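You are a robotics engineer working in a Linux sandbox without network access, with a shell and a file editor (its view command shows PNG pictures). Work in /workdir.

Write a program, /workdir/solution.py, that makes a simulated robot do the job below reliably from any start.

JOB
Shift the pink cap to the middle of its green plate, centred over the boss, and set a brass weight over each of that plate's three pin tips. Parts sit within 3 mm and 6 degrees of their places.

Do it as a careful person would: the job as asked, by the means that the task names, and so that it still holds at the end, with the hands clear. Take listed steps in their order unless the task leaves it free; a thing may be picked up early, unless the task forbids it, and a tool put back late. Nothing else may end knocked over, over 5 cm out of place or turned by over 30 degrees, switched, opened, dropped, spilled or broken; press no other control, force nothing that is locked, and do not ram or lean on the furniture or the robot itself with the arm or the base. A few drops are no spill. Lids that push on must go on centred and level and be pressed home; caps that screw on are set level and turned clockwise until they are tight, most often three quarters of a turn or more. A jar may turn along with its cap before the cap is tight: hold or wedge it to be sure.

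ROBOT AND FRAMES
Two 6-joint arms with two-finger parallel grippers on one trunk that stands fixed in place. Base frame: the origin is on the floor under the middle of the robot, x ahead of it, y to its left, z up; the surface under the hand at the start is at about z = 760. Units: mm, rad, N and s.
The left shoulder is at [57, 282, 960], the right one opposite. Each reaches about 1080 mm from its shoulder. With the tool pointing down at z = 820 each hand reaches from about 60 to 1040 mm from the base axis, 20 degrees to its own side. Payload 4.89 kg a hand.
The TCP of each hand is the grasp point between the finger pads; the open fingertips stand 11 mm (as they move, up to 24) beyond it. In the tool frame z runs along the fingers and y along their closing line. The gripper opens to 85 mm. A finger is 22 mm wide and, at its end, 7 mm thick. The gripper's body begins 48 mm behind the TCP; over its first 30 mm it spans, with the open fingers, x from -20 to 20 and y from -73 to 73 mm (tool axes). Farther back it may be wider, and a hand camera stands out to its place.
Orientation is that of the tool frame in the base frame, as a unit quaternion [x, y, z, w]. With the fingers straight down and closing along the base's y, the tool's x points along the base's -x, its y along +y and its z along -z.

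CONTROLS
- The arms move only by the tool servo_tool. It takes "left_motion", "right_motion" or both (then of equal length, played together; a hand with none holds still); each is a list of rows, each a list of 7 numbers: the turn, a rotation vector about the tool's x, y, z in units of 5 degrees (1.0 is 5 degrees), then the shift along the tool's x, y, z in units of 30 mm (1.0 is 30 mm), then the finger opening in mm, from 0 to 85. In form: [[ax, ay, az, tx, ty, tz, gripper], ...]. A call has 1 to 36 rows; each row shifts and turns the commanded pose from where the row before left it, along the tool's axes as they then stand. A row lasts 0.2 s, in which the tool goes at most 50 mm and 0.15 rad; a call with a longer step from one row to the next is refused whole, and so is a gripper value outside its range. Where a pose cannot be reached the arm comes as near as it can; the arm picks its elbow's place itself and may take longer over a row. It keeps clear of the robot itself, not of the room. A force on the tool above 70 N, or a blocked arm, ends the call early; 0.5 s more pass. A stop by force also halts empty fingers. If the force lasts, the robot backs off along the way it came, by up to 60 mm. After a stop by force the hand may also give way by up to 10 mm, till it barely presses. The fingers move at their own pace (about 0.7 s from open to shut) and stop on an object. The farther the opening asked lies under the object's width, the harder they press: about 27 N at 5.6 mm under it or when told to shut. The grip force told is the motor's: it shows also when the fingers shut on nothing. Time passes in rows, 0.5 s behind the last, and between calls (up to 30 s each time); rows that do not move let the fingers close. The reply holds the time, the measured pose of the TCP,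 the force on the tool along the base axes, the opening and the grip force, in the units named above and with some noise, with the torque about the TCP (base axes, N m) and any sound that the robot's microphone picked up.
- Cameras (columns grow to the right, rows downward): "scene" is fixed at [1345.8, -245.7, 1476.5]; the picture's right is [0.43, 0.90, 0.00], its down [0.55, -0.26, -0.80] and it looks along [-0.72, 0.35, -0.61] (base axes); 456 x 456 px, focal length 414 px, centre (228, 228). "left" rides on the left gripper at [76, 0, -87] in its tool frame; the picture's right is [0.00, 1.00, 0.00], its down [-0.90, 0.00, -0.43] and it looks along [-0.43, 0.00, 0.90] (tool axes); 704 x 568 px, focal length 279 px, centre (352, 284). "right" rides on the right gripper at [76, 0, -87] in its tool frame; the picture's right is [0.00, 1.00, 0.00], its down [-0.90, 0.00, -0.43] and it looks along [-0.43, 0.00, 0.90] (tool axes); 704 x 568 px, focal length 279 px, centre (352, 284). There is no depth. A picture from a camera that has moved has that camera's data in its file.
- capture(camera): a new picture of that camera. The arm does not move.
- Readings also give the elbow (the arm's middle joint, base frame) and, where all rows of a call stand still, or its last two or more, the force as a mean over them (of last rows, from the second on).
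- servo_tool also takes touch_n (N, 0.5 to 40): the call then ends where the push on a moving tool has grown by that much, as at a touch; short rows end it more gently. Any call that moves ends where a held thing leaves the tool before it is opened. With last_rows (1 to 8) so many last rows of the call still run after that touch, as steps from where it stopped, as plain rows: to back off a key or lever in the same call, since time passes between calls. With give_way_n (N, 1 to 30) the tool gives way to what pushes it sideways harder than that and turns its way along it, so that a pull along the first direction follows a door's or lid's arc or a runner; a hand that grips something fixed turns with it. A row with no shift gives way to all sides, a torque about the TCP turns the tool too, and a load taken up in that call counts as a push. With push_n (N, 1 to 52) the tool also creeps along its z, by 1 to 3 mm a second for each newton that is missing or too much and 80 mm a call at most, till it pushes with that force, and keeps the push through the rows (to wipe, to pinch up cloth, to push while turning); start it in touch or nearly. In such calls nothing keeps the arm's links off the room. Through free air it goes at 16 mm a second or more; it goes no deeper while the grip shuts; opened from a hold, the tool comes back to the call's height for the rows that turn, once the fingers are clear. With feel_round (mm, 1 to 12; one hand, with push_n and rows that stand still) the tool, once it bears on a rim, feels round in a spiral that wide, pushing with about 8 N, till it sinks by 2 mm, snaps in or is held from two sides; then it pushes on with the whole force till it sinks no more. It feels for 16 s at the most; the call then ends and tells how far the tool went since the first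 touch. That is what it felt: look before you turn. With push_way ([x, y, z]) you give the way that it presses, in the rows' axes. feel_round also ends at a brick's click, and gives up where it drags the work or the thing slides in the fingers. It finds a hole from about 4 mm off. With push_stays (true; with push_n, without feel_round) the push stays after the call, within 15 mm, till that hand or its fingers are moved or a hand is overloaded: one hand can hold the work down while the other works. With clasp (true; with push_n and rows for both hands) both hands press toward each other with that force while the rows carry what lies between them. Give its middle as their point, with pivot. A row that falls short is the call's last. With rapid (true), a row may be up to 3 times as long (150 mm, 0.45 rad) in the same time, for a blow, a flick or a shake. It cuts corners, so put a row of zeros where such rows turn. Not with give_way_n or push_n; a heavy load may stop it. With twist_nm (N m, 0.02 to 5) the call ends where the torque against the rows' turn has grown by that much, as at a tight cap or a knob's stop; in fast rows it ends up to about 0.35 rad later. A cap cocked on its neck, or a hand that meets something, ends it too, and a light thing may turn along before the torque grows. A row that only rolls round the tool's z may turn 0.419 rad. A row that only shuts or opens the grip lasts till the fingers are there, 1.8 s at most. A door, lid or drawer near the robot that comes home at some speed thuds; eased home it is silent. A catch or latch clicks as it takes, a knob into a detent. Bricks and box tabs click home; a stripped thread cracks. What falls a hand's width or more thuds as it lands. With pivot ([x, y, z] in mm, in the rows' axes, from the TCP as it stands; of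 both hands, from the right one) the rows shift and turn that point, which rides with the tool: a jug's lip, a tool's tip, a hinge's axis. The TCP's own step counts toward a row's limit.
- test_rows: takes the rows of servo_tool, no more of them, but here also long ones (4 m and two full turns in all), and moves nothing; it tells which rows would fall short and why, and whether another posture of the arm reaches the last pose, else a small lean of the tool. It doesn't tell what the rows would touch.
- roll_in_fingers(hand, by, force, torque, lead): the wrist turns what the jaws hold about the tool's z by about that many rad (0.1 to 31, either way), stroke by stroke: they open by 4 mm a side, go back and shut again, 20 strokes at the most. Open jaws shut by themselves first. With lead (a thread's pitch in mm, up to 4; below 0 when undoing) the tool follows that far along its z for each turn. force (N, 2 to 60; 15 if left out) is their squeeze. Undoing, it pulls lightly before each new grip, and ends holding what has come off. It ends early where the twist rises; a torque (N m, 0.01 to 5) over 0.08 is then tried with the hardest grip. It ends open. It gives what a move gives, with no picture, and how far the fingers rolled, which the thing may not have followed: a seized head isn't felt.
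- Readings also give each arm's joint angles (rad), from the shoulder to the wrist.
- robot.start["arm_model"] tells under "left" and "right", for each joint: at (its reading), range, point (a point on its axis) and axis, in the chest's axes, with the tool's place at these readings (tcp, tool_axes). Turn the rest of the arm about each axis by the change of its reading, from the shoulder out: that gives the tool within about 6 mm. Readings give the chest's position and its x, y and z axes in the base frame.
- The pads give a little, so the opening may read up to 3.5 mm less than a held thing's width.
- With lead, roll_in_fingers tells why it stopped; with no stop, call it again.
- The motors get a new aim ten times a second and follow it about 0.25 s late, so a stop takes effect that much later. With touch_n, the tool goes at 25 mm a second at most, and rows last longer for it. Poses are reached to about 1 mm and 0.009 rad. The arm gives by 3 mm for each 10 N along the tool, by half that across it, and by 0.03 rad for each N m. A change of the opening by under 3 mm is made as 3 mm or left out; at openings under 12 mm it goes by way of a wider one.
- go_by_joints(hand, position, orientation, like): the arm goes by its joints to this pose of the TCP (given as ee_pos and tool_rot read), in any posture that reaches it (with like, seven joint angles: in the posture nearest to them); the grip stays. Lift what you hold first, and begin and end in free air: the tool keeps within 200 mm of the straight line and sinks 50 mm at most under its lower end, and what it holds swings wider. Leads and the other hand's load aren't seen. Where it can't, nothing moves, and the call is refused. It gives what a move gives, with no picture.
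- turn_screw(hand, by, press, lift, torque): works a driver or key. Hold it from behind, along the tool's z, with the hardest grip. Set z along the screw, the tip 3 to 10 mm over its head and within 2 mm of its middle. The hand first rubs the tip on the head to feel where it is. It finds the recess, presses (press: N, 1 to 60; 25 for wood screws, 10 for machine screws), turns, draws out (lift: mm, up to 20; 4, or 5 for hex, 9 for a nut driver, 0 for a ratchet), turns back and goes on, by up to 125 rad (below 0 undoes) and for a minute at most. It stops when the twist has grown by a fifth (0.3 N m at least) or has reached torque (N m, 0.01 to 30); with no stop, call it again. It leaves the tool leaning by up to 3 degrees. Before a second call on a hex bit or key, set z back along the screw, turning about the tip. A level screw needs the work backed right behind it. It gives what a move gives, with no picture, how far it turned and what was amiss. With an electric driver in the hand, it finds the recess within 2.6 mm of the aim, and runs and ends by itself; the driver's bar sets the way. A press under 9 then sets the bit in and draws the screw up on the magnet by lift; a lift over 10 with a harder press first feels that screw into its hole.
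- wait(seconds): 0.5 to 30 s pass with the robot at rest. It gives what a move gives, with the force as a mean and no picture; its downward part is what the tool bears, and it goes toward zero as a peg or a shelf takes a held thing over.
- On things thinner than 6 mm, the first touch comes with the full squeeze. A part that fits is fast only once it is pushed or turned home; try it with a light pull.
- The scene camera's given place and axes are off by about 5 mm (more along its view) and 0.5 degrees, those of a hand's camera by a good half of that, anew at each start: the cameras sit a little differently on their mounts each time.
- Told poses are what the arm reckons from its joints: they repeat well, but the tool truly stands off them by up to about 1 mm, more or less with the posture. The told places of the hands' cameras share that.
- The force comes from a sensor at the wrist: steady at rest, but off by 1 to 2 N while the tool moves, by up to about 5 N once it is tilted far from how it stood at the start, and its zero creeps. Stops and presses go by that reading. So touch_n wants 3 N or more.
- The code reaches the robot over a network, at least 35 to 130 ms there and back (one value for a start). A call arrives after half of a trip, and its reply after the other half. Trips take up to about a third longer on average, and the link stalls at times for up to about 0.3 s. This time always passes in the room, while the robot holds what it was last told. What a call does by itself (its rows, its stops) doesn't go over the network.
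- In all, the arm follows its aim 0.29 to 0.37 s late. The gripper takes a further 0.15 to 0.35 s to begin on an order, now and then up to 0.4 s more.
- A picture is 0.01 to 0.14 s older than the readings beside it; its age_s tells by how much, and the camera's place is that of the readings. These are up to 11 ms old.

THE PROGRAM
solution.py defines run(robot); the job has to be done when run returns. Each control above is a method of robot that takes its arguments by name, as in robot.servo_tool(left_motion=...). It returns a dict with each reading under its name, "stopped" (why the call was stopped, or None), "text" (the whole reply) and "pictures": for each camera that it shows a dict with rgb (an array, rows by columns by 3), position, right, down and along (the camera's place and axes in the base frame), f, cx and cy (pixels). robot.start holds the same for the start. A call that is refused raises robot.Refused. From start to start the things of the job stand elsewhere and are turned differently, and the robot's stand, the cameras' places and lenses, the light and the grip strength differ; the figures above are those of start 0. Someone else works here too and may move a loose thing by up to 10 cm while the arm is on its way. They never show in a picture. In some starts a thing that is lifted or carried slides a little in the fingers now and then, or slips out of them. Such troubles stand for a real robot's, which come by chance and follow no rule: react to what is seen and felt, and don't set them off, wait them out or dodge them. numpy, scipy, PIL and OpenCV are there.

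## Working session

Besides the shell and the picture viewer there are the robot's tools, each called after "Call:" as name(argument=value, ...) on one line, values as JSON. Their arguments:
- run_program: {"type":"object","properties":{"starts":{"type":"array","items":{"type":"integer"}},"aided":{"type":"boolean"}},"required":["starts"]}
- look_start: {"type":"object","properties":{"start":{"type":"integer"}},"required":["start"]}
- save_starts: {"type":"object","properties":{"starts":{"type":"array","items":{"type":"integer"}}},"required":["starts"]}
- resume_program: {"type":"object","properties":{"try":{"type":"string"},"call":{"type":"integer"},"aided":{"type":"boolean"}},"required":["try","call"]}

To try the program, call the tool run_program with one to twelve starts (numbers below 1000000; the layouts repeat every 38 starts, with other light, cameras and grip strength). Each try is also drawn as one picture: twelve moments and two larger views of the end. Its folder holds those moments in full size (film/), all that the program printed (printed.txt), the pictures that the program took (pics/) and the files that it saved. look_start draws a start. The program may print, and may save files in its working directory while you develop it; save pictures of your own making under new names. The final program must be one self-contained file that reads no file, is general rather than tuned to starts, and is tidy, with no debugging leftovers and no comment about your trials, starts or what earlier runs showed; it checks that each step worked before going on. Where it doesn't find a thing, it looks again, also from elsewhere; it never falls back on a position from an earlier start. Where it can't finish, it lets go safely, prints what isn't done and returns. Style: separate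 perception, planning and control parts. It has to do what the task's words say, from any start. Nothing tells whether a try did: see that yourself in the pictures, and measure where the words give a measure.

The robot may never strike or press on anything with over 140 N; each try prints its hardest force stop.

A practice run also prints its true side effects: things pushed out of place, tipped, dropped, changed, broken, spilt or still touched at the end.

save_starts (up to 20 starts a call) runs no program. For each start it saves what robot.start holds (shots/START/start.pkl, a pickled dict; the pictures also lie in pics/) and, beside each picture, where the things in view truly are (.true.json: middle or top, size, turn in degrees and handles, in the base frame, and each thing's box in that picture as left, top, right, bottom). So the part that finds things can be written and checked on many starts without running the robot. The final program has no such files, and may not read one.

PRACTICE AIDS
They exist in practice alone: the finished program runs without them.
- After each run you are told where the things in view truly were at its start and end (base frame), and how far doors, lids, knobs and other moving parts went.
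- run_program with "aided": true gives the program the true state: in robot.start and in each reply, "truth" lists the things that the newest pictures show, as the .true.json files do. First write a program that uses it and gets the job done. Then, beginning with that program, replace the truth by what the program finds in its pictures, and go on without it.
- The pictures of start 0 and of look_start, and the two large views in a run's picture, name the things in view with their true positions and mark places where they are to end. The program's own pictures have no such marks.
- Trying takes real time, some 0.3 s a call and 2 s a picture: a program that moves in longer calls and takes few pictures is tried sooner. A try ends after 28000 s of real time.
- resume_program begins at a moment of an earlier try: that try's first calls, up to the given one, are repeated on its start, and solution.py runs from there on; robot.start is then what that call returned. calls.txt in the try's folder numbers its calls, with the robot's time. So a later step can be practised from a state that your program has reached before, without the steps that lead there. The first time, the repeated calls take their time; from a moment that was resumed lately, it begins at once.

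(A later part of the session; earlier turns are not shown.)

```bash
cd /workdir; ls; wc -l src/*.py; cat runs/027_start200/log.txt | tail -80; cat runs/027_start200/printed.txt | tail
```

```text
dev
pics
runs
shots
solution.py
src
start0
tools_crop.py
tools_list.py
  136 src/a_head.py
  479 src/b_perception.py
  315 src/c_planning.py
  240 src/d_control.py
  342 src/e_job.py
 1512 total
inspect cap [501.43 276.09 797.52] [503.18 260.42 772.  ] [500.35 261.03 772.9 ] [0. 0. 1.] 0.98
neighbour weight [696.63 574.44 776.  ] 369.8 [686.  568.3 775. ] 0.08
move left 4.99 [981.43 274.57 814.93] [-0.  0.  1.] pick [502.97 258.42 782.98] [ 0.12 -0.12 -0.98] [ 0.7  -0.7   0.17] put [ 0.16 -0.07 -0.98] [ 0.9  -0.4   0.17]
pick cap [0.48 0.11 0.2 ] held [-4.14  0.53  9.9 ] planned [-5.65  0.42  9.24] 72.3 31.2
slid [ 1.76 -0.45 -1.22] 0.01
put cap True [-0.76 -0.79  0.64] slack 28.06
audit the cap over the boss [-1.05 -0.45 -0.4 ] 0.89
inspect weight [671.04 -14.13 776.  ] [667.84 -12.86 780.  ] [668.61 -12.51 775.42] [-0.  0.  1.] 1.1
neighbour weight [545.82  89.72 780.  ] 159.78 [545.5   89.26 775.  ] 0.95
neighbour weight [ 650.49 -238.98  764.  ] 227.19 [ 654.05 -247.79  754.68] 0.21
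neighbour weight [603.56 -64.06 780.  ] 82.99 [604.13 -64.35 775.43] 1.02
move left 2.08 [1078.03  180.86  816.93] [-0.  0.  1.] pick [666.46  -2.41 793.08] [ 0.15 -0.69 -0.71] [ 0.15 -0.69  0.71] put [ 0.59 -0.39 -0.71] [ 0.59 -0.39  0.71]
Trouble: the weight is no longer where it was seen.
inspect weight [668.61 -12.51 775.42] [669.75 -83.2  780.  ] [670.06 -83.17 775.51] [-0.  0.  1.] 1.08
neighbour weight [ 650.5  -238.86  764.  ] 156.91 [ 653.38 -246.17  755.92] 0.21
neighbour weight [603.67 -64.08 780.  ] 69.08 [604.33 -64.18 775.5 ] 1.01
neighbour weight [542.07  88.57 776.  ] 214.18 [545.74  89.4  775.18] 0.72
move left 2.22 [1078.03  180.86  816.93] [-0.  0.  1.] pick [675.69 -74.5  793.17] [-0.39 -0.59 -0.71] [-0.39 -0.59  0.71] put [ 0.59 -0.39 -0.71] [ 0.59 -0.39  0.71]
pick weight [ 0.38  0.11 -0.01] held [-5.67  0.57 19.44] planned [-4.97  0.25 20.  ] 23.7 31.3
slid [ 0.09 -0.04 -0.69] 0.0
put weight True [ 0.43  0.41 -0.11] slack 26.61
audit the cap over the boss [-0.86 -0.55 -0.22] 0.88
audit a weight over the far corner pin [-0.3  -0.55  0.47] 0.96
inspect weight [668.61 -12.51 775.42] [603.59 -64.21 780.  ] [604.3  -64.24 775.53] [ 0. -0.  1.] 1.01
neighbour weight [ 648.48 -235.28  768.  ] 176.64 [ 647.25 -230.85  771.87] 0.32
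neighbour weight [541.97  88.42 776.  ] 164.9 [545.72  89.18 775.18] 0.72
move left 1.8 [1078.4   298.16  816.93] [-0.  0.  1.] pick [600.37 -57.41 794.78] [ 0.29 -0.5  -0.82] [ 0.41 -0.71  0.57] put [ 0.52 -0.23 -0.82] [ 0.75 -0.34  0.57]
pick weight [ 0.6   0.64 -0.04] held [-4.03  0.64 21.17] planned [-4.37  0.84 20.44] 23.7 30.7
slid [ 0.    0.05 -0.88] 0.0
put weight True [-0.05  0.14 -0.27] slack 25.8
audit the cap over the boss [-1.07 -0.35 -0.12] 0.9
audit a weight over the far corner pin [-0.36 -0.57  0.56] 0.94
audit a weight over the pin of the far side [ 0.39 -0.03  0.29] 0.92
inspect weight [547.97  85.82 776.  ] [544.52  85.31 776.  ] [545.86  88.66 775.42] [-0.  0.  1.] 1.02
neighbour weight [688.63 529.73 776.  ] 463.6 [694.67 532.87 771.9 ] 0.09
move left 0.77 [866.33 181.83 816.93] [-0.  0.  1.] pick [545.86  88.66 792.52] [ 0. -0. -1.] [ 0.63 -0.78  0.  ] put [ 0. -0. -1.] [ 0.78 -0.63  0.  ]
pick weight [-0.19  0.71  0.01] held [ 1.38  0.55 17.86] planned [ 0.67  0.3  17.11] 23.9 30.9
Trouble: stopped in row 8 (left hand): the held thing left the tool.
inspect weight [544.7   89.6  775.42] [519.08  65.89 776.  ] [521.18  67.5  772.34] [-0.81 -0.58 -0.  ] 1.02
neighbour weight [684.68 529.98 776.  ] 490.53 [689.62 540.55 771.92] 0.16
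move left 5.24 [866.33 181.83 816.93] [-0.  0.  1.] pick [510.08  59.58 791.92] [ 0.34  0.25 -0.91] [-0.74 -0.53 -0.42] put [ 0.23 -0.88 -0.42] [ 0.11 -0.41  0.91]
pick weight [-0.15  0.15  0.05] held [-3.65  0.61 23.91] planned [-4.11 -0.21 23.52] 23.9 31.1
Trouble: stopped in row 11 (left hand): the held thing left the tool.
inspect weight [583.7  159.6  772.34] [531.72  97.52 776.  ] [530.96  97.88 775.44] [ 0. -0. -1.] 0.9
neighbour weight [686.22 559.44 776.  ] 486.98 [687.54 542.31 775.  ] 0.17
bare 21
move left 8.58 [501.43 276.09 771.9 ] [-0.5   0.87  0.  ] pick [537.75  86.1  790.65] [-0.21  0.37 -0.91] [ 0.45 -0.78 -0.42] put [-0.45  0.78 -0.42] [-0.21  0.37  0.91]
pick weight [ 0.9   0.15 -0.03] held [-4.16  0.39 18.93] planned [-6.19  0.85 19.66] 23.7 31.0
Trouble: stopped in row 24 (left hand): the held thing left the tool.
inspect weight [ 649.96 -247.73  760.  ] [ 668.23 -249.89  760.  ] [ 674.67 -234.16  771.84] [-0.15  0.99  0.  ] 0.21
inspect weight [ 649.96 -247.73  760.  ] [ 641.34 -264.98  760.  ] [ 663.62 -267.71  708.58] [-0.21  0.98 -0.01] 0.21
inspect weight [ 649.96 -247.73  760.  ] [ 668.23 -249.89  760.  ] [ 674.67 -234.16  771.84] [-0.15  0.99  0.  ] 0.21
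inspect weight [ 649.96 -247.73  760.  ] [ 641.34 -264.98  760.  ] [ 663.62 -267.71  708.58] [-0.21  0.98 -0.01] 0.21
inspect weight [680.3  539.35 776.  ] [695.2  568.48 776.  ] [686.73 560.83 817.02] [-0. -0.  1.] 0.45
inspect weight [680.3  539.35 776.  ] [695.2  568.48 776.  ] [686.72 561.85 816.84] [0. 0. 1.] 0.46
inspect weight [ 688.47 -233.25  776.  ] [ 669.56 -254.94  760.  ] [ 679.55 -245.51  771.9 ] [-0.46  0.89 -0.  ] 0.24
inspect weight [ 688.47 -233.25  776.  ] [ 639.79 -260.92  760.  ] [ 637.82 -250.23  747.44] [ 0.02  1.   -0.04] 0.1
inspect weight [ 688.47 -233.25  776.  ] [ 669.56 -254.94  760.  ] [ 679.55 -245.51  771.9 ] [-0.46  0.89 -0.  ] 0.24
inspect weight [ 688.47 -233.25  776.  ] [ 639.79 -260.92  760.  ] [ 637.82 -250.23  747.44] [ 0.02  1.   -0.04] 0.1
inspect weight [ 633.62 -274.93  760.  ] [ 639.84 -268.86  760.  ] [ 668.89 -286.18  694.95] [-0.2   0.98  0.01] 0.22
inspect weight [ 633.62 -274.93  760.  ] [ 670.45 -248.64  760.  ] [ 674.3  -233.86  771.87] [-0.18  0.98 -0.  ] 0.21
inspect weight [ 633.62 -274.93  760.  ] [ 639.84 -268.86  760.  ] [ 668.89 -286.18  694.95] [-0.2   0.98  0.01] 0.22
inspect weight [ 633.62 -274.93  760.  ] [ 670.45 -248.64  760.  ] [ 674.3  -233.86  771.87] [-0.18  0.98 -0.  ] 0.21
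There is no weight that can be taken.
inspect weight [692.39 538.23 776.  ] [693.07 568.26 776.  ] [686.64 560.9  817.04] [-0. -0.  1.] 0.45
inspect weight [692.39 538.23 776.  ] [693.07 568.26 776.  ] [687.06 561.76 816.76] [-0.  0.  1.] 0.43
inspect weight [ 633.62 -274.93  760.  ] [ 639.82 -268.58  760.  ] [ 671.06 -288.58  695.36] [-0.01 -1.   -0.03] 0.24
inspect weight [ 633.62 -274.93  760.  ] [ 670.08 -248.93  760.  ] [ 674.15 -233.84  771.88] [-0.18  0.98  0.  ] 0.21
inspect weight [ 633.62 -274.93  760.  ] [ 639.82 -268.58  760.  ] [ 671.06 -288.58  695.36] [-0.01 -1.   -0.03] 0.24
inspect weight [ 633.62 -274.93  760.  ] [ 670.08 -248.93  760.  ] [ 674.15 -233.84  771.88] [-0.18  0.98  0.  ] 0.21
inspect weight [ 650.16 -247.22  760.  ] [ 667.97 -250.11  760.  ] [ 674.35 -234.15  771.84] [-0.14  0.99  0.  ] 0.22
inspect weight [ 650.16 -247.22  760.  ] [ 641.17 -264.58  760.  ] [ 661.91 -260.56  708.06] [-0.23  0.97  0.11] 0.3
inspect weight [ 650.16 -247.22  760.  ] [ 667.97 -250.11  760.  ] [ 674.35 -234.15  771.84] [-0.14  0.99  0.  ] 0.22
inspect weight [ 650.16 -247.22  760.  ] [ 641.17 -264.58  760.  ] [ 661.91 -260.56  708.06] [-0.23  0.97  0.11] 0.3
inspect weight [ 688.45 -233.41  776.  ] [ 669.56 -254.43  760.  ] [ 672.05 -247.51  757.07] [ 0.43 -0.35  0.83] 0.11
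inspect weight [ 688.45 -233.41  776.  ] [ 639.7  -261.16  760.  ] [ 637.11 -272.84  775.  ] [0. 0. 1.] 0.06
inspect weight [ 688.45 -233.41  776.  ] [ 669.56 -254.43  760.  ] [ 672.05 -247.51  757.07] [ 0.43 -0.35  0.83] 0.11
inspect weight [ 688.45 -233.41  776.  ] [ 639.7  -261.16  760.  ] [ 637.11 -272.84  775.  ] [0. 0. 1.] 0.06
There is no weight that can be taken.
Not done: a weight over the near corner pin.
Trouble: the weight is no longer where it was seen.
Trouble: stopped in row 8 (left hand): the held thing left the tool.
Trouble: stopped in row 11 (left hand): the held thing left the tool.
Trouble: stopped in row 24 (left hand): the held thing left the tool.
There is no weight that can be taken.
There is no weight that can be taken.
Not done: a weight over the near corner pin.
```

```bash
cd /workdir; cat src/a_head.py src/b_perception.py
```

```text
"""Centre the pink cap over the boss of its green plate and set a brass weight over each pin tip.

Units are mm, rad, N and s; places are in the base frame unless said otherwise.
The parts of the program: geometry, perception, planning, control, and the job itself.
"""
from collections import Counter, namedtuple
from contextlib import contextmanager
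from itertools import product

import cv2
import numpy as np
from scipy.ndimage import gaussian_filter1d
from scipy.spatial.transform import Rotation

BENCH_Z = 760.0
UP = np.array([0.0, 0.0, 1.0])
DEG = np.pi / 180


class Trouble(Exception):
    """A step did not work out."""


TROUBLES = (Trouble, ValueError, cv2.error)  # the last two come from fits to unusable pictures


@contextmanager
def reporting():
    """Tells of a step that does not work out, and goes on after it."""
    try:
        yield
    except TROUBLES as trouble:
        print(f"Trouble: {trouble}.")


# ======================================================================================
# Geometry
# ======================================================================================

def norm(v):
    return float(np.linalg.norm(v))


def unit(v):
    return np.asarray(v, float) / norm(v)


def cross(a, b):
    return np.array([a[1] * b[2] - a[2] * b[1], a[2] * b[0] - a[0] * b[2], a[0] * b[1] - a[1] * b[0]])


def apart(a, b):
    """The horizontal distance between places."""
    return np.linalg.norm((a - b)[..., :2], axis=-1)


def is_new(place, others, distance=25.0):
    return np.all([apart(place, other) > distance for other in others], axis=0)


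def angle(a, b):
    return float(np.arccos(np.clip(unit(a) @ unit(b), -1, 1)))


def level(azimuth):
    """The horizontal unit vector with this azimuth."""
    return np.stack([np.cos(azimuth), np.sin(azimuth), 0.0 * azimuth], -1)


def rotation(vector):
    return cv2.Rodrigues(np.asarray(vector, float))[0]


def rotation_vector(matrix):
    return Rotation.from_matrix(matrix).as_rotvec()


class Pose:
    """A rigid placement: the origin p and the axes as the columns of R."""

    def __init__(self, p=(0, 0, 0), R=np.eye(3)):
        self.p, self.R = np.asarray(p, float), R

    @classmethod
    def along(cls, p, axis):
        """A pose with its z along the axis and its y horizontal."""
        z = unit(axis)
        y = unit(cross(UP, z)) if abs(z[2]) < 1 - 1e-9 else np.array([0.0, 1.0, 0.0])
        return cls(p, np.column_stack([cross(y, z), y, z]))

    @property
    def axis(self):
        return self.R[..., 2]

    def __matmul__(self, other):
        return Pose(self.p + self.R @ other.p, self.R @ other.R)

    def inverse(self):
        return Pose(-self.p @ self.R, self.R.T)

    def place(self, points):
        """From this pose's frame into the outer one."""
        return np.asarray(points) @ self.R.T + self.p

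    def local(self, points):
        """From the outer frame into this pose's."""
        return (np.asarray(points) - self.p) @ self.R

    def shifted(self, shift):
        return Pose(self.p + shift, self.R)

    def at_height(self, z):
        return self.shifted(UP * (z - self.p[..., 2:]))

    def nudged(self, step):
        """Shifted by step[:3] and turned by step[3:], both along its own axes."""
        return self @ Pose(step[:3], rotation(step[3:]))

    def spun(self, turn):
        return self @ Pose(R=rotation(UP * turn))

    def flipped(self):
        return self @ Pose(R=np.diag([-1.0, 1.0, -1.0]))

    def step_to(self, other):
        """The step for which nudged() gives the other pose."""
        return np.r_[self.local(other.p), rotation_vector(self.R.T @ other.R)]


def leaning(p, azimuth, lean):
    """A tool pose with the camera on the side of the azimuth and the fingers leaning that way."""
    ahead = level(azimuth)
    x, z = ahead * np.cos(lean) + UP * np.sin(lean), ahead * np.sin(lean) - UP * np.cos(lean)
    return Pose(p, np.column_stack([x, cross(z, x), z]))


# ======================================================================================
# Perception
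# ======================================================================================

class Camera:
    """How a camera truly sits, as a correction to its told pose."""

    def __init__(self):
        self.correction = Pose()


class View:
    """One picture, with its camera's geometry and the colour cues drawn from it."""

    def __init__(self, picture, camera):
        self.camera, self.f = camera, picture["f"]
        self.middle = np.array([picture["cx"], picture["cy"]]) - 0.5
        axes = np.column_stack([picture[k] for k in ("right", "down", "along")])
        self.told = Pose(picture["position"], Rotation.from_matrix(axes).as_matrix())
        rgb = cv2.GaussianBlur(np.asarray(picture["rgb"], np.float32), (0, 0), 0.5)
        self.size = np.array(rgb.shape[1::-1])
        logs = np.log(rgb + 8)
        lit = logs[..., 0] > np.median(logs[..., 0])
        cast = np.median(logs[lit] - logs[lit].mean(1, keepdims=True), axis=0)
        red, green, blue = np.moveaxis(logs - np.clip(cast, -0.05, 0.05), -1, 0)
        self.maps = {
            "light": logs.mean(-1),
            "rgb": rgb,
            "warm": red - green,
            "green": green - (red + blue) / 2,
            "pink": np.minimum(red - green - 0.26, 0.45 * (red - green) - (green - blue) - 0.08),
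            "brass": np.minimum(green - blue - 0.3, 2 * np.minimum(
                red - green + 0.04, 0.85 * (green - blue) - (red - green))),
        }

    @property
    def pose(self):
        return self.told @ self.camera.correction

    def project(self, points, pose=None):
        q = (pose or self.pose).local(points)
        return q[..., :2] / np.maximum(q[..., 2:], 1.0) * self.f + self.middle

    def ray(self, pixel):
        return unit(self.pose.R @ np.r_[(pixel - self.middle) / self.f, 1.0])

    def on_level(self, pixel, z):
        """Where the pixel's ray comes down to this height, or None."""
        ray, origin = self.ray(pixel), self.pose.p
        return origin + ray * (z - origin[2]) / ray[2] if ray[2] < -0.2 and origin[2] > z else None

    def shows(self, pixels):
        return ((pixels > 1) & (pixels < self.size - 2)).all(-1)

    def sample(self, name, pixels):
        """A colour cue at a two-dimensional array of pixels."""
        return cv2.remap(self.maps[name], pixels.astype(np.float32), None, cv2.INTER_LINEAR,
                         borderMode=cv2.BORDER_REPLICATE)

    def blobs(self, name):
        """Middle and area of each patch of this colour."""
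        mask = cv2.morphologyEx((self.maps[name] > 0).astype(np.uint8), cv2.MORPH_OPEN, np.ones((3, 3)))
        _, _, stats, middles = cv2.connectedComponentsWithStats(mask)
        return list(zip(middles[1:], stats[1:, cv2.CC_STAT_AREA]))


def robust_step(misfit, offset, spread, scale):
    """One reweighted Gauss-Newton step for misfit(step), in pixels, with a prior.

    The parameters stand off their prior by offset, and the prior has the given spread.
    """
    r = misfit(np.zeros(len(spread)))
    slopes = np.column_stack([(misfit(e) - r) / 1e-4 for e in np.eye(len(spread)) * 1e-4])
    weights = 1 / (1 + (r / scale) ** 2) ** 2
    normal = slopes.T @ (slopes * weights[:, None]) + np.diag(1 / spread ** 2)
    return -np.linalg.solve(normal, slopes.T @ (weights * r) + offset / spread ** 2)


# ---- The plate -----------------------------------------------------------------------

class Plate:
    """The glued plate. Its frame has the origin at the foot of the boss and x toward the tab.

    It rides on a drawer that runs along its y: pull tells how far that is out, shut is the pose with it home.
    """

    HEIGHT = BENCH_Z + 42.0
    PINS = np.array([[96.9, -93.4, 0.0], [96.9, 23.9, 0.0], [-114.8, -93.1, 0.0]])
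    PIN_HEIGHT = 5.0
    SLOT, GLUE, EDGE, HOLE = range(4)
    LINES = {
        SLOT: [(-60.4, -0.2, -28.4, 0.1), (-52.5, -30.1, -31.1, -17.5), (-41.9, -42.7, -23.1, -22.3),
               (-29.0, -52.2, -15.5, -27.5), (0.1, -59.8, 0.1, -29.4), (31.1, -52.1, 16.3, -26.9),
               (43.5, -42.5, 24.8, -23.8), (51.1, -29.7, 30.7, -17.2), (29.4, -0.6, 60.2, 0.2),
               (23.0, 12.6, 53.4, 30.6), (22.4, 22.4, 33.3, 33.3), (25.1, 41.3, 30.0, 51.4),
               (0.0, 44.2, -0.5, 60.2), (-15.6, 28.5, -29.8, 52.5), (-24.3, 23.1, -38.6, 38.6),
               (-21.6, 12.6, -51.1, 31.1)],
        GLUE: [(-105.0, 81.6, -105.4, -19.4), (-104.7, -23.8, -91.6, -72.4), (-77.6, -84.3, 27.0, -83.4),
               (31.0, -82.6, 56.3, -77.1), (69.8, -66.1, 82.8, -50.2), (84.8, -45.8, 86.7, 45.6),
               (97.2, 53.8, 97.3, 76.6)],
        EDGE: [(-126.7, 106.6, -127.2, -103.4), (-119.0, -109.2, 113.0, -110.0),
               (119.4, -103.4, 119.6, 72.6), (113.0, 114.3, -119.0, 114.4)],
    }
    LINE_HEIGHT = {SLOT: 0.7, GLUE: 1.2, EDGE: 1.7}

    def __init__(self, pose, pull=0.0):
        self.pose, self.pull, self.shut = pose, pull, pose @ Pose((0.0, -pull, 0.0))
        marks = []
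        for kind, lines in self.LINES.items():
            z = self.LINE_HEIGHT[kind]
            for x0, y0, x1, y1 in lines:
                a, b = np.array([x0, y0, z]), np.array([x1, y1, z])
                count = int(norm(b - a) / (6 if kind == self.EDGE else 3))
                marks += [(p, unit(cross(b - a, UP)), kind) for p in np.linspace(a, b, count)]
        for pin in self.PINS:
            marks += [(pin + 4.6 * level(a) + 0.7 * UP, level(a), self.HOLE) for a in np.arange(16) * np.pi / 8]
        self.points, self.normals, self.kinds = (np.array(column) for column in zip(*marks))

    def pulled(self, pull):
        """The plate as it stands with the drawer so far out."""
        return Plate(self.shut @ Pose((0.0, pull, 0.0)), pull)

    @classmethod
    def search(cls, view, near):
        """The best match for slots and glue bead within 300 mm of a place, or None."""
        cell, span, half = 1.5, 290, 84
        steps = np.arange(-span, span + 1) * cell
        grid = np.stack(np.meshgrid(near[0] + steps, near[1] + steps, [cls.HEIGHT], indexing="ij"), -1)[:, :, 0]
        pixels = view.project(grid)
        green = (cv2.medianBlur(view.sample("green", pixels), 5) > 0.05).astype(np.uint8)
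        green = cv2.morphologyEx(green, cv2.MORPH_CLOSE, np.ones((9, 9))) * view.shows(pixels)
        dark = cv2.morphologyEx(view.sample("light", pixels), cv2.MORPH_BLACKHAT, np.ones((5, 5)))
        tan = cv2.morphologyEx(view.sample("warm", pixels), cv2.MORPH_TOPHAT, np.ones((7, 7)))
        cues = {cls.SLOT: cv2.GaussianBlur(np.minimum(dark / 0.3, 1) * green, (0, 0), 1.2),
                cls.GLUE: cv2.GaussianBlur(np.minimum(tan / 0.15, 1) * green, (0, 0), 1.2)}
        model, matches = cls(Pose()), []
        for yaw in np.arange(-20, 20.1, 2.5) * DEG:
            score = 0.0
            for kind, cue in cues.items():
                cells = np.rint(Pose().spun(yaw).place(model.points[model.kinds == kind]) / cell).astype(int)
                cells = cells[(abs(cells) <= half).all(1)] + half
                pattern = np.zeros((2 * half + 1,) * 2, np.float32)
                pattern[cells[:, 0], cells[:, 1]] = 1 / len(cells)
                score += cv2.filter2D(cue, -1, pattern - cv2.GaussianBlur(pattern, (0, 0), 4))
            score = score[half:-half, half:-half]
            i, j = np.unravel_index(score.argmax(), score.shape)
            matches.append((score[i, j], Pose(grid[i + half, j + half]).spun(yaw)))
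        model.pose = max(matches, key=lambda match: match[0])[1]
        model.pose = model.fit([view], spread=8.0, turn=3 * DEG)[0]
        found = model.kinds[model.agreeing(view, model.pose, 1.5)]
        return model if len(found) >= 130 and (found == cls.GLUE).sum() >= 50 else None

    def trace(self, view, pose, reach):
        """Looks across each mark for its line: which marks were found, and at which pixels."""
        step, rim = 0.25, 12
        across = np.arange(-int(reach / step) - rim, int(reach / step) + rim + 1) * step
        pixels = view.project(pose.place(self.points[:, None] + across[:, None] * self.normals[:, None]))
        light, warm, green = (view.sample(name, pixels) for name in ("light", "warm", "green"))

        def slope(signal, width, order):
            return gaussian_filter1d(signal, width / step, order=order) * (width / step) ** order

        response = np.choose(self.kinds[:, None], [
            slope(light, 0.8, 2), -6 * slope(warm, 1.2, 2), -5 * slope(green, 0.6, 1), 2 * slope(light, 0.8, 2)])
        i, j = np.arange(len(self.kinds)), response[:, rim:-rim].argmax(1) + rim
        before, peak, after = response[i, j - 1], response[i, j], response[i, j + 1]
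        offset = across[j] + step * np.clip((before - after) / (2 * (before - 2 * peak + after) - 1e-9), -1, 1)
        inner, outer = j - rim + 2, j + rim - 2
        found = (peak > 0.07) & (peak >= before) & (peak >= after) & view.shows(pixels).all(1)
        found &= np.minimum(light[i, inner], light[i, outer]) > light.max(1) - 1.1
        found &= (green[i, inner] > 0.04) | (self.kinds == self.HOLE)
        found &= (green[i, outer] > 0.04) | (self.kinds == self.EDGE)
        sight = pose.local(view.pose.p) - self.points
        facing = (sight * self.normals).sum(1) / sight[:, 2]
        found &= np.choose(self.kinds, [True, True, facing < 0.3, facing > -0.2])
        return found, view.project(pose.place(self.points + offset[:, None] * self.normals))

    def _misfit(self, view, camera_pose, pose, found, pixels):
        """How far, in pixels, the traced lines lie beside the model's."""
        points, normals = self.points[found], self.normals[found]
        at = view.project(pose.place(points), camera_pose)
        way = view.project(pose.place(points + np.cross(normals, UP)), camera_pose) - at
        gap = pixels[found] - at
        return (gap[:, 0] * way[:, 1] - gap[:, 1] * way[:, 0]) / np.linalg.norm(way, axis=1)

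    def agreeing(self, view, pose, tolerance):
        """Which marks the view shows where this pose puts them."""
        found, pixels = self.trace(view, pose, 2.5)
        found[found] = abs(self._misfit(view, view.pose, pose, found, pixels)) < tolerance
        return found

    def fit(self, views, spread, turn, calibrate=None):
        """The pose that suits the views, and how many marks agree with it.

        With calibrate, the mount of that camera is fitted too, and corrected.
        """
        pose = self.pose
        spreads = np.r_[spread, spread, 1.0 if calibrate else spread, 1e-6, 1e-6, turn]
        if calibrate:
            spreads = np.r_[spreads, [4.0] * 3, [0.3 * DEG] * 3]
        for reach in (7, 4, 2.5, 2) if spread > 3 or calibrate else (3.5, 2.5, 2):
            traced = [(view, *self.trace(view, pose, reach)) for view in views]

            def misfit(step):
                return np.concatenate([
                    self._misfit(view, view.pose.nudged(step[6:]) if view.camera is calibrate else view.pose,
                                 pose.nudged(step[:6]), found, pixels) for view, found, pixels in traced])
< truncated lines 344-349 >
..., spreads, scale)
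                pose = pose.nudged(step[:6])
                if calibrate:
                    calibrate.correction = calibrate.correction.nudged(step[6:])
        return pose, sum(int(self.agreeing(view, pose, 1.0).sum()) for view in views)

    def seen_in(self, *views):
        """The pose as these close views have it, so that the errors of arm and camera cancel."""
        pose, agreeing = self.fit(views, spread=0.5, turn=0.1 * DEG)
        return pose if agreeing >= 40 else self.pose


# ---- The cap and the weights ---------------------------------------------------------

Sighting = namedtuple("Sighting", "pose score")


class Part:
    """A turned part, known by its colour and outline. Its frame is at its middle, z to its top."""

    FLOORS = {BENCH_Z: 1.0, Plate.HEIGHT: 1.0, BENCH_Z + 4.7: 0.45}  # how likely each is; the last is the blank plate
    RESTING_BONUS = 0.06

    def __init__(self, name, colour, pieces, flank, opening, tilts):
        """Each piece is convex and given as rings (z, radius); the flank is the span of z to grip.

        The tilts (degrees from upright) are those at which it may be set down on the bench.
        """
        self.name, self.colour, self.flank, self.opening, self.tilts = name, colour, flank, opening, tilts
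        circle = level(np.arange(40) * np.pi / 20)
        self.pieces = [np.concatenate([circle * r + UP * z for z, r in rings]) for rings in pieces]
        self.points = np.concatenate(self.pieces)
        self.radius, self.half_height = self.points[:, 0].max(), self.points[:, 2].max()

    def foot(self, pose):
        """The height of its lowest point."""
        return pose.place(self.points)[:, 2].min()

    def resting(self, place, axis, floor):
        pose = Pose.along(place, axis)
        return pose.shifted(UP * (floor - self.foot(pose)))

    def outline(self, view, pose, count=72):
        """Points of the part that lie on its outline in the view, and the outline's normals."""
        flat = [view.project(pose.place(piece)).astype(np.float32) for piece in self.pieces]
        orders = [cv2.convexHull(pixels, returnPoints=False).ravel() for pixels in flat]
        hulls = [pixels[order] for pixels, order in zip(flat, orders)]
        spacing = max(cv2.arcLength(hull, True) for hull in hulls) / count
        points, normals = [], []
        for piece, order, hull in zip(self.pieces, orders, hulls):
            sides = np.roll(hull, -1, 0) - hull
            lengths = np.linalg.norm(sides, axis=1) + 1e-9
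            ends = np.cumsum(lengths)
            at = np.arange(0, ends[-1], spacing + 1e-6)
            k = np.searchsorted(ends, at)
            share = (1 - (ends[k] - at) / lengths[k])[:, None]
            pixels = hull[k] + sides[k] * share
            free = np.array([all(other is hull or cv2.pointPolygonTest(other, pixel, True) < -0.5
                                 for other in hulls) for pixel in pixels.tolist()])
            points.append((piece[order[k]] * (1 - share) + piece[np.roll(order, -1)[k]] * share)[free])
            normals.append((sides[k, ::-1] * [1, -1] / lengths[k, None])[free])
        return np.concatenate(points), np.concatenate(normals)

    def edges(self, view, pixels, normals, reach):
        """How far along each normal the part's colour ends; NaN where it doesn't within reach."""
        if not len(pixels):
            return np.zeros(0)
        step, rim = 0.5, 5
        across = np.arange(-int(reach / step) - rim, int(reach / step) + rim + 1) * step
        lines = pixels[:, None] + across[:, None] * normals[:, None]
        inside = view.sample(self.colour, lines) > 0
        ends = inside[:, :-2 * rim] & inside[:, rim:-rim] & ~inside[:, rim + 1:1 - rim] & ~inside[:, 2 * rim:]
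        i, j = np.arange(len(lines)), np.where(ends, abs(across[rim:-rim]), np.inf).argmin(1) + rim
        ramp = view.sample("rgb", lines[i[:, None], j[:, None] + np.arange(-rim, rim + 1)])
        ramp -= ramp[:, -2:].mean(1, keepdims=True)
        contrast = ramp[:, :2].mean(1, keepdims=True)
        cover = np.clip((ramp * contrast).sum(2) / ((contrast ** 2).sum(2) + 1e-6), 0, 1)
        gaps = across[j] + step * (cover.sum(1) - rim - 0.5)
        return np.where(ends.any(1) & view.shows(lines[i, j]), gaps, np.nan)

    def support(self, view, pose):
        """How well the view bears out the outline, from 0 to 1."""
        points, normals = self.outline(view, pose)
        gaps = self.edges(view, view.project(pose.place(points)), normals, 4)
        tolerance = 0.9 + 0.4 * view.f / norm(pose.p - view.pose.p)
        return float(np.nansum(np.exp(-0.5 * (gaps / tolerance) ** 2)) / max(len(gaps), 1))

    def fit(self, views, guess, spread, turn, reach=5.0):
        """The pose near the guess whose outline suits the views, with its support.

        Spread and turn tell how far the guess may be off, along and about its own axes;
        reach is how far from its outline an edge is sought.
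        """
        pose, spreads = guess, np.r_[np.broadcast_to(spread, 3), np.broadcast_to(turn, 2), 0.0] + 1e-6
        for share in (1, 1, 0.6, 0.4, 0.25, 0.15, 0.1):
            traced, scales = [], []
            for view in views:
                span = max(reach * share * view.f / norm(pose.p - view.pose.p), 2.5)
                points, normals = self.outline(view, pose)
                pixels = view.project(pose.place(points))
                gaps = self.edges(view, pixels, normals, span)
                found = np.isfinite(gaps)
                wanted = (pixels * normals).sum(1) + gaps
                traced.append((view, view.pose, points[found], normals[found], wanted[found]))
                scales += [0.7 * span] * found.sum()

            def misfit(step):
                moved = pose.nudged(step)
                return np.concatenate([(view.project(moved.place(points), eye) * normals).sum(1) - wanted
                                       for view, eye, points, normals, wanted in traced])

            for _ in range(2):
                pose = pose.nudged(robust_step(misfit, guess.step_to(pose), spreads, np.array(scales)))
        supports = sorted(self.support(view, pose) for view in views)
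        return Sighting(pose, float(np.mean(supports[len(supports) // 3:])))

    def fit_resting(self, views, guess, reach=5.0):
        """A fit in which the part keeps the guess's height and tilt."""
        if abs(guess.axis[2]) > 0.5:
            return self.fit(views, guess, (10.0, 10.0, 0.2), 0.002, reach)
        return self.fit(views, Pose.along(guess.p, guess.axis), (0.2, 10.0, 10.0), (0.5, 0.002), reach)

    def likeness(self, views, pose):
        """What the inside of the outline says for this pose, to be added to its support."""
        return 0.0

    def identify(self, views, place):
        """How the part near a place lies. Resting on a known floor counts as likelier."""
        def judged(sighting, bonus=0.0):
            return Sighting(sighting.pose, sighting.score + bonus + self.likeness(views, sighting.pose))

        reach = 0.7 * self.radius
        axes = [UP, -UP] + [level(a) + UP * rise for rise in (-1, 0, 1) for a in np.arange(6) * np.pi / 3]
        rough = max((self.fit(views, Pose.along(place, axis), 10.0, 0.5, reach) for axis in axes),
                    key=lambda sighting: sighting.score).pose
        options = [judged(self.fit(views, pose, 10.0, 0.5)) for pose in (rough, rough.flipped())]
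        sideways = level(np.arctan2(rough.axis[1], rough.axis[0]))
        for floor, likelihood in self.FLOORS.items():
            for axis in UP, -UP, sideways, -sideways:
                guess = self.resting(rough.p, axis, floor)
                if abs(guess.p[2] - rough.p[2]) < 16:
                    bonus = self.RESTING_BONUS * likelihood + 0.04 * (axis is UP)
                    options.append(judged(self.fit_resting(views, guess, reach), bonus))
        return max(options, key=lambda sighting: sighting.score)

    def places(self, views):
        """Where the views show a patch of the part's colour and size, the best agreed first."""
        heights = np.arange(BENCH_Z, Plate.HEIGHT + 45, 4.0)
        patches = [[pixel for pixel, area in view.blobs(self.colour) if self._has_size(view, pixel, area)]
                   for view in views]
        rays = [(view.pose.p, np.array([view.ray(pixel) for pixel in pixels]))
                for view, pixels in zip(views, patches) if pixels]

        def agreement(place):
            misses = [np.linalg.norm(np.cross(ways, place - eye), axis=1).min() for eye, ways in rays]
            return sum(1 / (1 + (miss / self.radius) ** 2) for miss in misses) - 5e-4 * abs(place[2] - BENCH_Z - 15)

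        ranked = sorted((max((view.on_level(pixel, z) for z in heights), key=agreement)
                         for view, pixels in zip(views, patches) for pixel in pixels), key=agreement, reverse=True)
        places = []
        for place in ranked:
            if is_new(place, places, 1.6 * self.radius):
                places.append(place)
        return places

    def _has_size(self, view, pixel, area):
        place = view.on_level(pixel, BENCH_Z + 30)
        if place is None:
            return False
        return 0.2 < area / cv2.contourArea(cv2.convexHull(view.project(place + self.points).astype(np.float32))) < 2.6

    def fills(self, view, pose):
        """The share of the part's picture that has its colour or is lost in glare."""
        pixels = view.project(pose.place(np.stack([self.points * share for share in (0.3, 0.55, 0.8)])))
        return float(((view.sample(self.colour, pixels) > -0.05) | (view.sample("rgb", pixels).min(-1) > 190)).mean())

    def follow(self, view, guess, beside, upward):
        """The exact place in a close view, for a guess that may be off by about so much."""
        return self.fit([view], guess, max(beside, upward), 0.002).pose


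class Cap(Part):
    """The cap. Seen from its open end, the rim is brighter than the hollow within."""

    def likeness(self, views, pose):
        circle = level(np.arange(48) * np.pi / 24)
        rings = np.stack([circle * r - UP * self.half_height for r in (33.6, 29.5)])
        contrasts = []
        for view in views:
            if unit(pose.p - view.pose.p) @ pose.axis > 0.3:
                rim, hollow = np.log(view.sample("rgb", view.project(pose.place(rings)))[..., 0] + 8)
                contrasts.append(np.median(rim - hollow))
        return float(np.clip(np.mean(contrasts) - 0.12, -0.15, 0.15)) if contrasts else 0.0


class Weight(Part):
    """A weight. From close by its side mirrors the room, so there it is known by its creases."""

    RESTING_BONUS = 0.15
    CREASES = [(15.0, 10.8, (90, 45)), (13.5, 12.0, (45, 0)), (-6.3, 12.0, (0, -90))]

    def likeness(self, views, pose):
        """Wood has nearly the hue of brass, but is paler; and the end in sight has to be the right one."""
        inside = pose.place(self.points[None] * 0.5)
        richest = max(np.percentile(view.sample(self.colour, view.project(inside)), 75) for view in views)
        ends = [self._end_suits(view, pose) for view in views]
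        return float(np.clip(richest - 0.25, -0.2, 0.0)) - 0.3 * (False in ends and True not in ends)

    def _end_suits(self, view, pose):
        """Whether the end in sight is plain if it is the top, and not if it has the bore. None from the side."""
        facing = unit(view.pose.p - pose.p) @ pose.axis
        rings = np.multiply.outer((1.5, 3.0, 4.5, 6.0), level(np.arange(24) * np.pi / 12))
        light = view.sample("light", view.project(pose.place(rings + UP * np.sign(facing) * self.half_height)))
        return bool((light.std() < 0.15) == (facing > 0)) if abs(facing) > 0.45 else None

    def creases(self, view, pose):
        """Points on the creases in sight, and the normals of the creases in the picture.

        A crease is a ring (z, radius) between two faces whose normals rise by the given degrees.
        """
        circle, eye = level(np.arange(60) * np.pi / 30), pose.local(view.pose.p)
        points, ways = [], []
        for z, radius, rises in self.CREASES:
            ring = circle * radius + UP * z
            facing = [((circle * np.cos(rise * DEG) + UP * np.sin(rise * DEG)) * (eye - ring)).sum(1) for rise in rises]
            in_sight = np.max(facing, 0) > 5
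            points.append(ring[in_sight])
            ways.append(np.cross(UP, circle[in_sight]))
        points, ways = np.concatenate(points), np.concatenate(ways)
        along = view.project(pose.place(points + 0.1 * ways)) - view.project(pose.place(points))
        return pose.place(points), along[:, ::-1] * [1, -1] / np.linalg.norm(along, axis=1, keepdims=True)

    def follow(self, view, guess, beside, upward):
        points, normals = self.creases(view, guess)
        step, reach, pixels = 0.25, 80, view.project(points)
        lines = view.sample("rgb", pixels[:, None] + step * np.arange(-reach, reach + 1)[:, None] * normals[:, None])
        slope = np.linalg.norm(gaussian_filter1d(lines, 0.5 / step, axis=1, order=1), axis=2) / step
        contrast = slope / (gaussian_filter1d(lines.max(2), 1.5 / step, axis=1) + 25)
        strength = contrast / (contrast + 0.13)
        spread, best = np.array([beside, beside, upward]), np.zeros(3)
        cube = np.stack(np.meshgrid(*[np.linspace(-1, 1, 13)] * 3), -1).reshape(-1, 3)
        for share in 3.0, 0.6, 0.15:
            shifts = best + cube * spread * share
            across = ((view.project(points + shifts[:, None]) - pixels) * normals).sum(-1)
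            at = np.clip(np.rint(across / step).astype(int) + reach, 0, 2 * reach)
            scores = strength[np.arange(len(points)), at].mean(1) - 0.007 * ((shifts / spread) ** 2).sum(1)
            best = shifts[scores.argmax()]
        return guess.shifted(best)


CAP = Cap("cap", "pink", flank=(-11.0, 4.0), opening=85.0, tilts=(0, 60, 180),
          pieces=[[(-13.0, 35.0), (-12.0, 36.4), (2.0, 35.3), (7.0, 34.6), (11.0, 32.5), (13.0, 29.0)]])
WEIGHT = Weight("weight", "brass", flank=(-4.5, 13.5), opening=38.0, tilts=(0, 90, 180),
                pieces=[[(-6.0, 11.0), (-5.0, 11.9), (13.7, 11.9), (15.0, 10.8)], [(-15.0, 7.2), (-6.0, 7.2)]])


def is_bare(view, spot, part, pose):
    """Whether the view shows plain bench all round a spot, with nothing on it but the part at this pose."""
    xs, ys = np.arange(-80, 81, 2.0), np.arange(-130, 131, 2.0)
    pixels = view.project(spot + np.stack(np.meshgrid(xs, ys, [0.0]), -1)[:, :, 0])
    light = cv2.medianBlur(view.sample("light", pixels), 5)
    edges = cv2.morphologyEx(light, cv2.MORPH_GRADIENT, np.ones((3, 3))) > 0.15
    middle, radius = cv2.minEnclosingCircle(view.project(pose.place(part.points)).astype(np.float32))
    edges &= np.linalg.norm(pixels - middle, axis=-1) > radius + 15
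    return bool(view.shows(pixels).all() and edges.sum() < 12)
```

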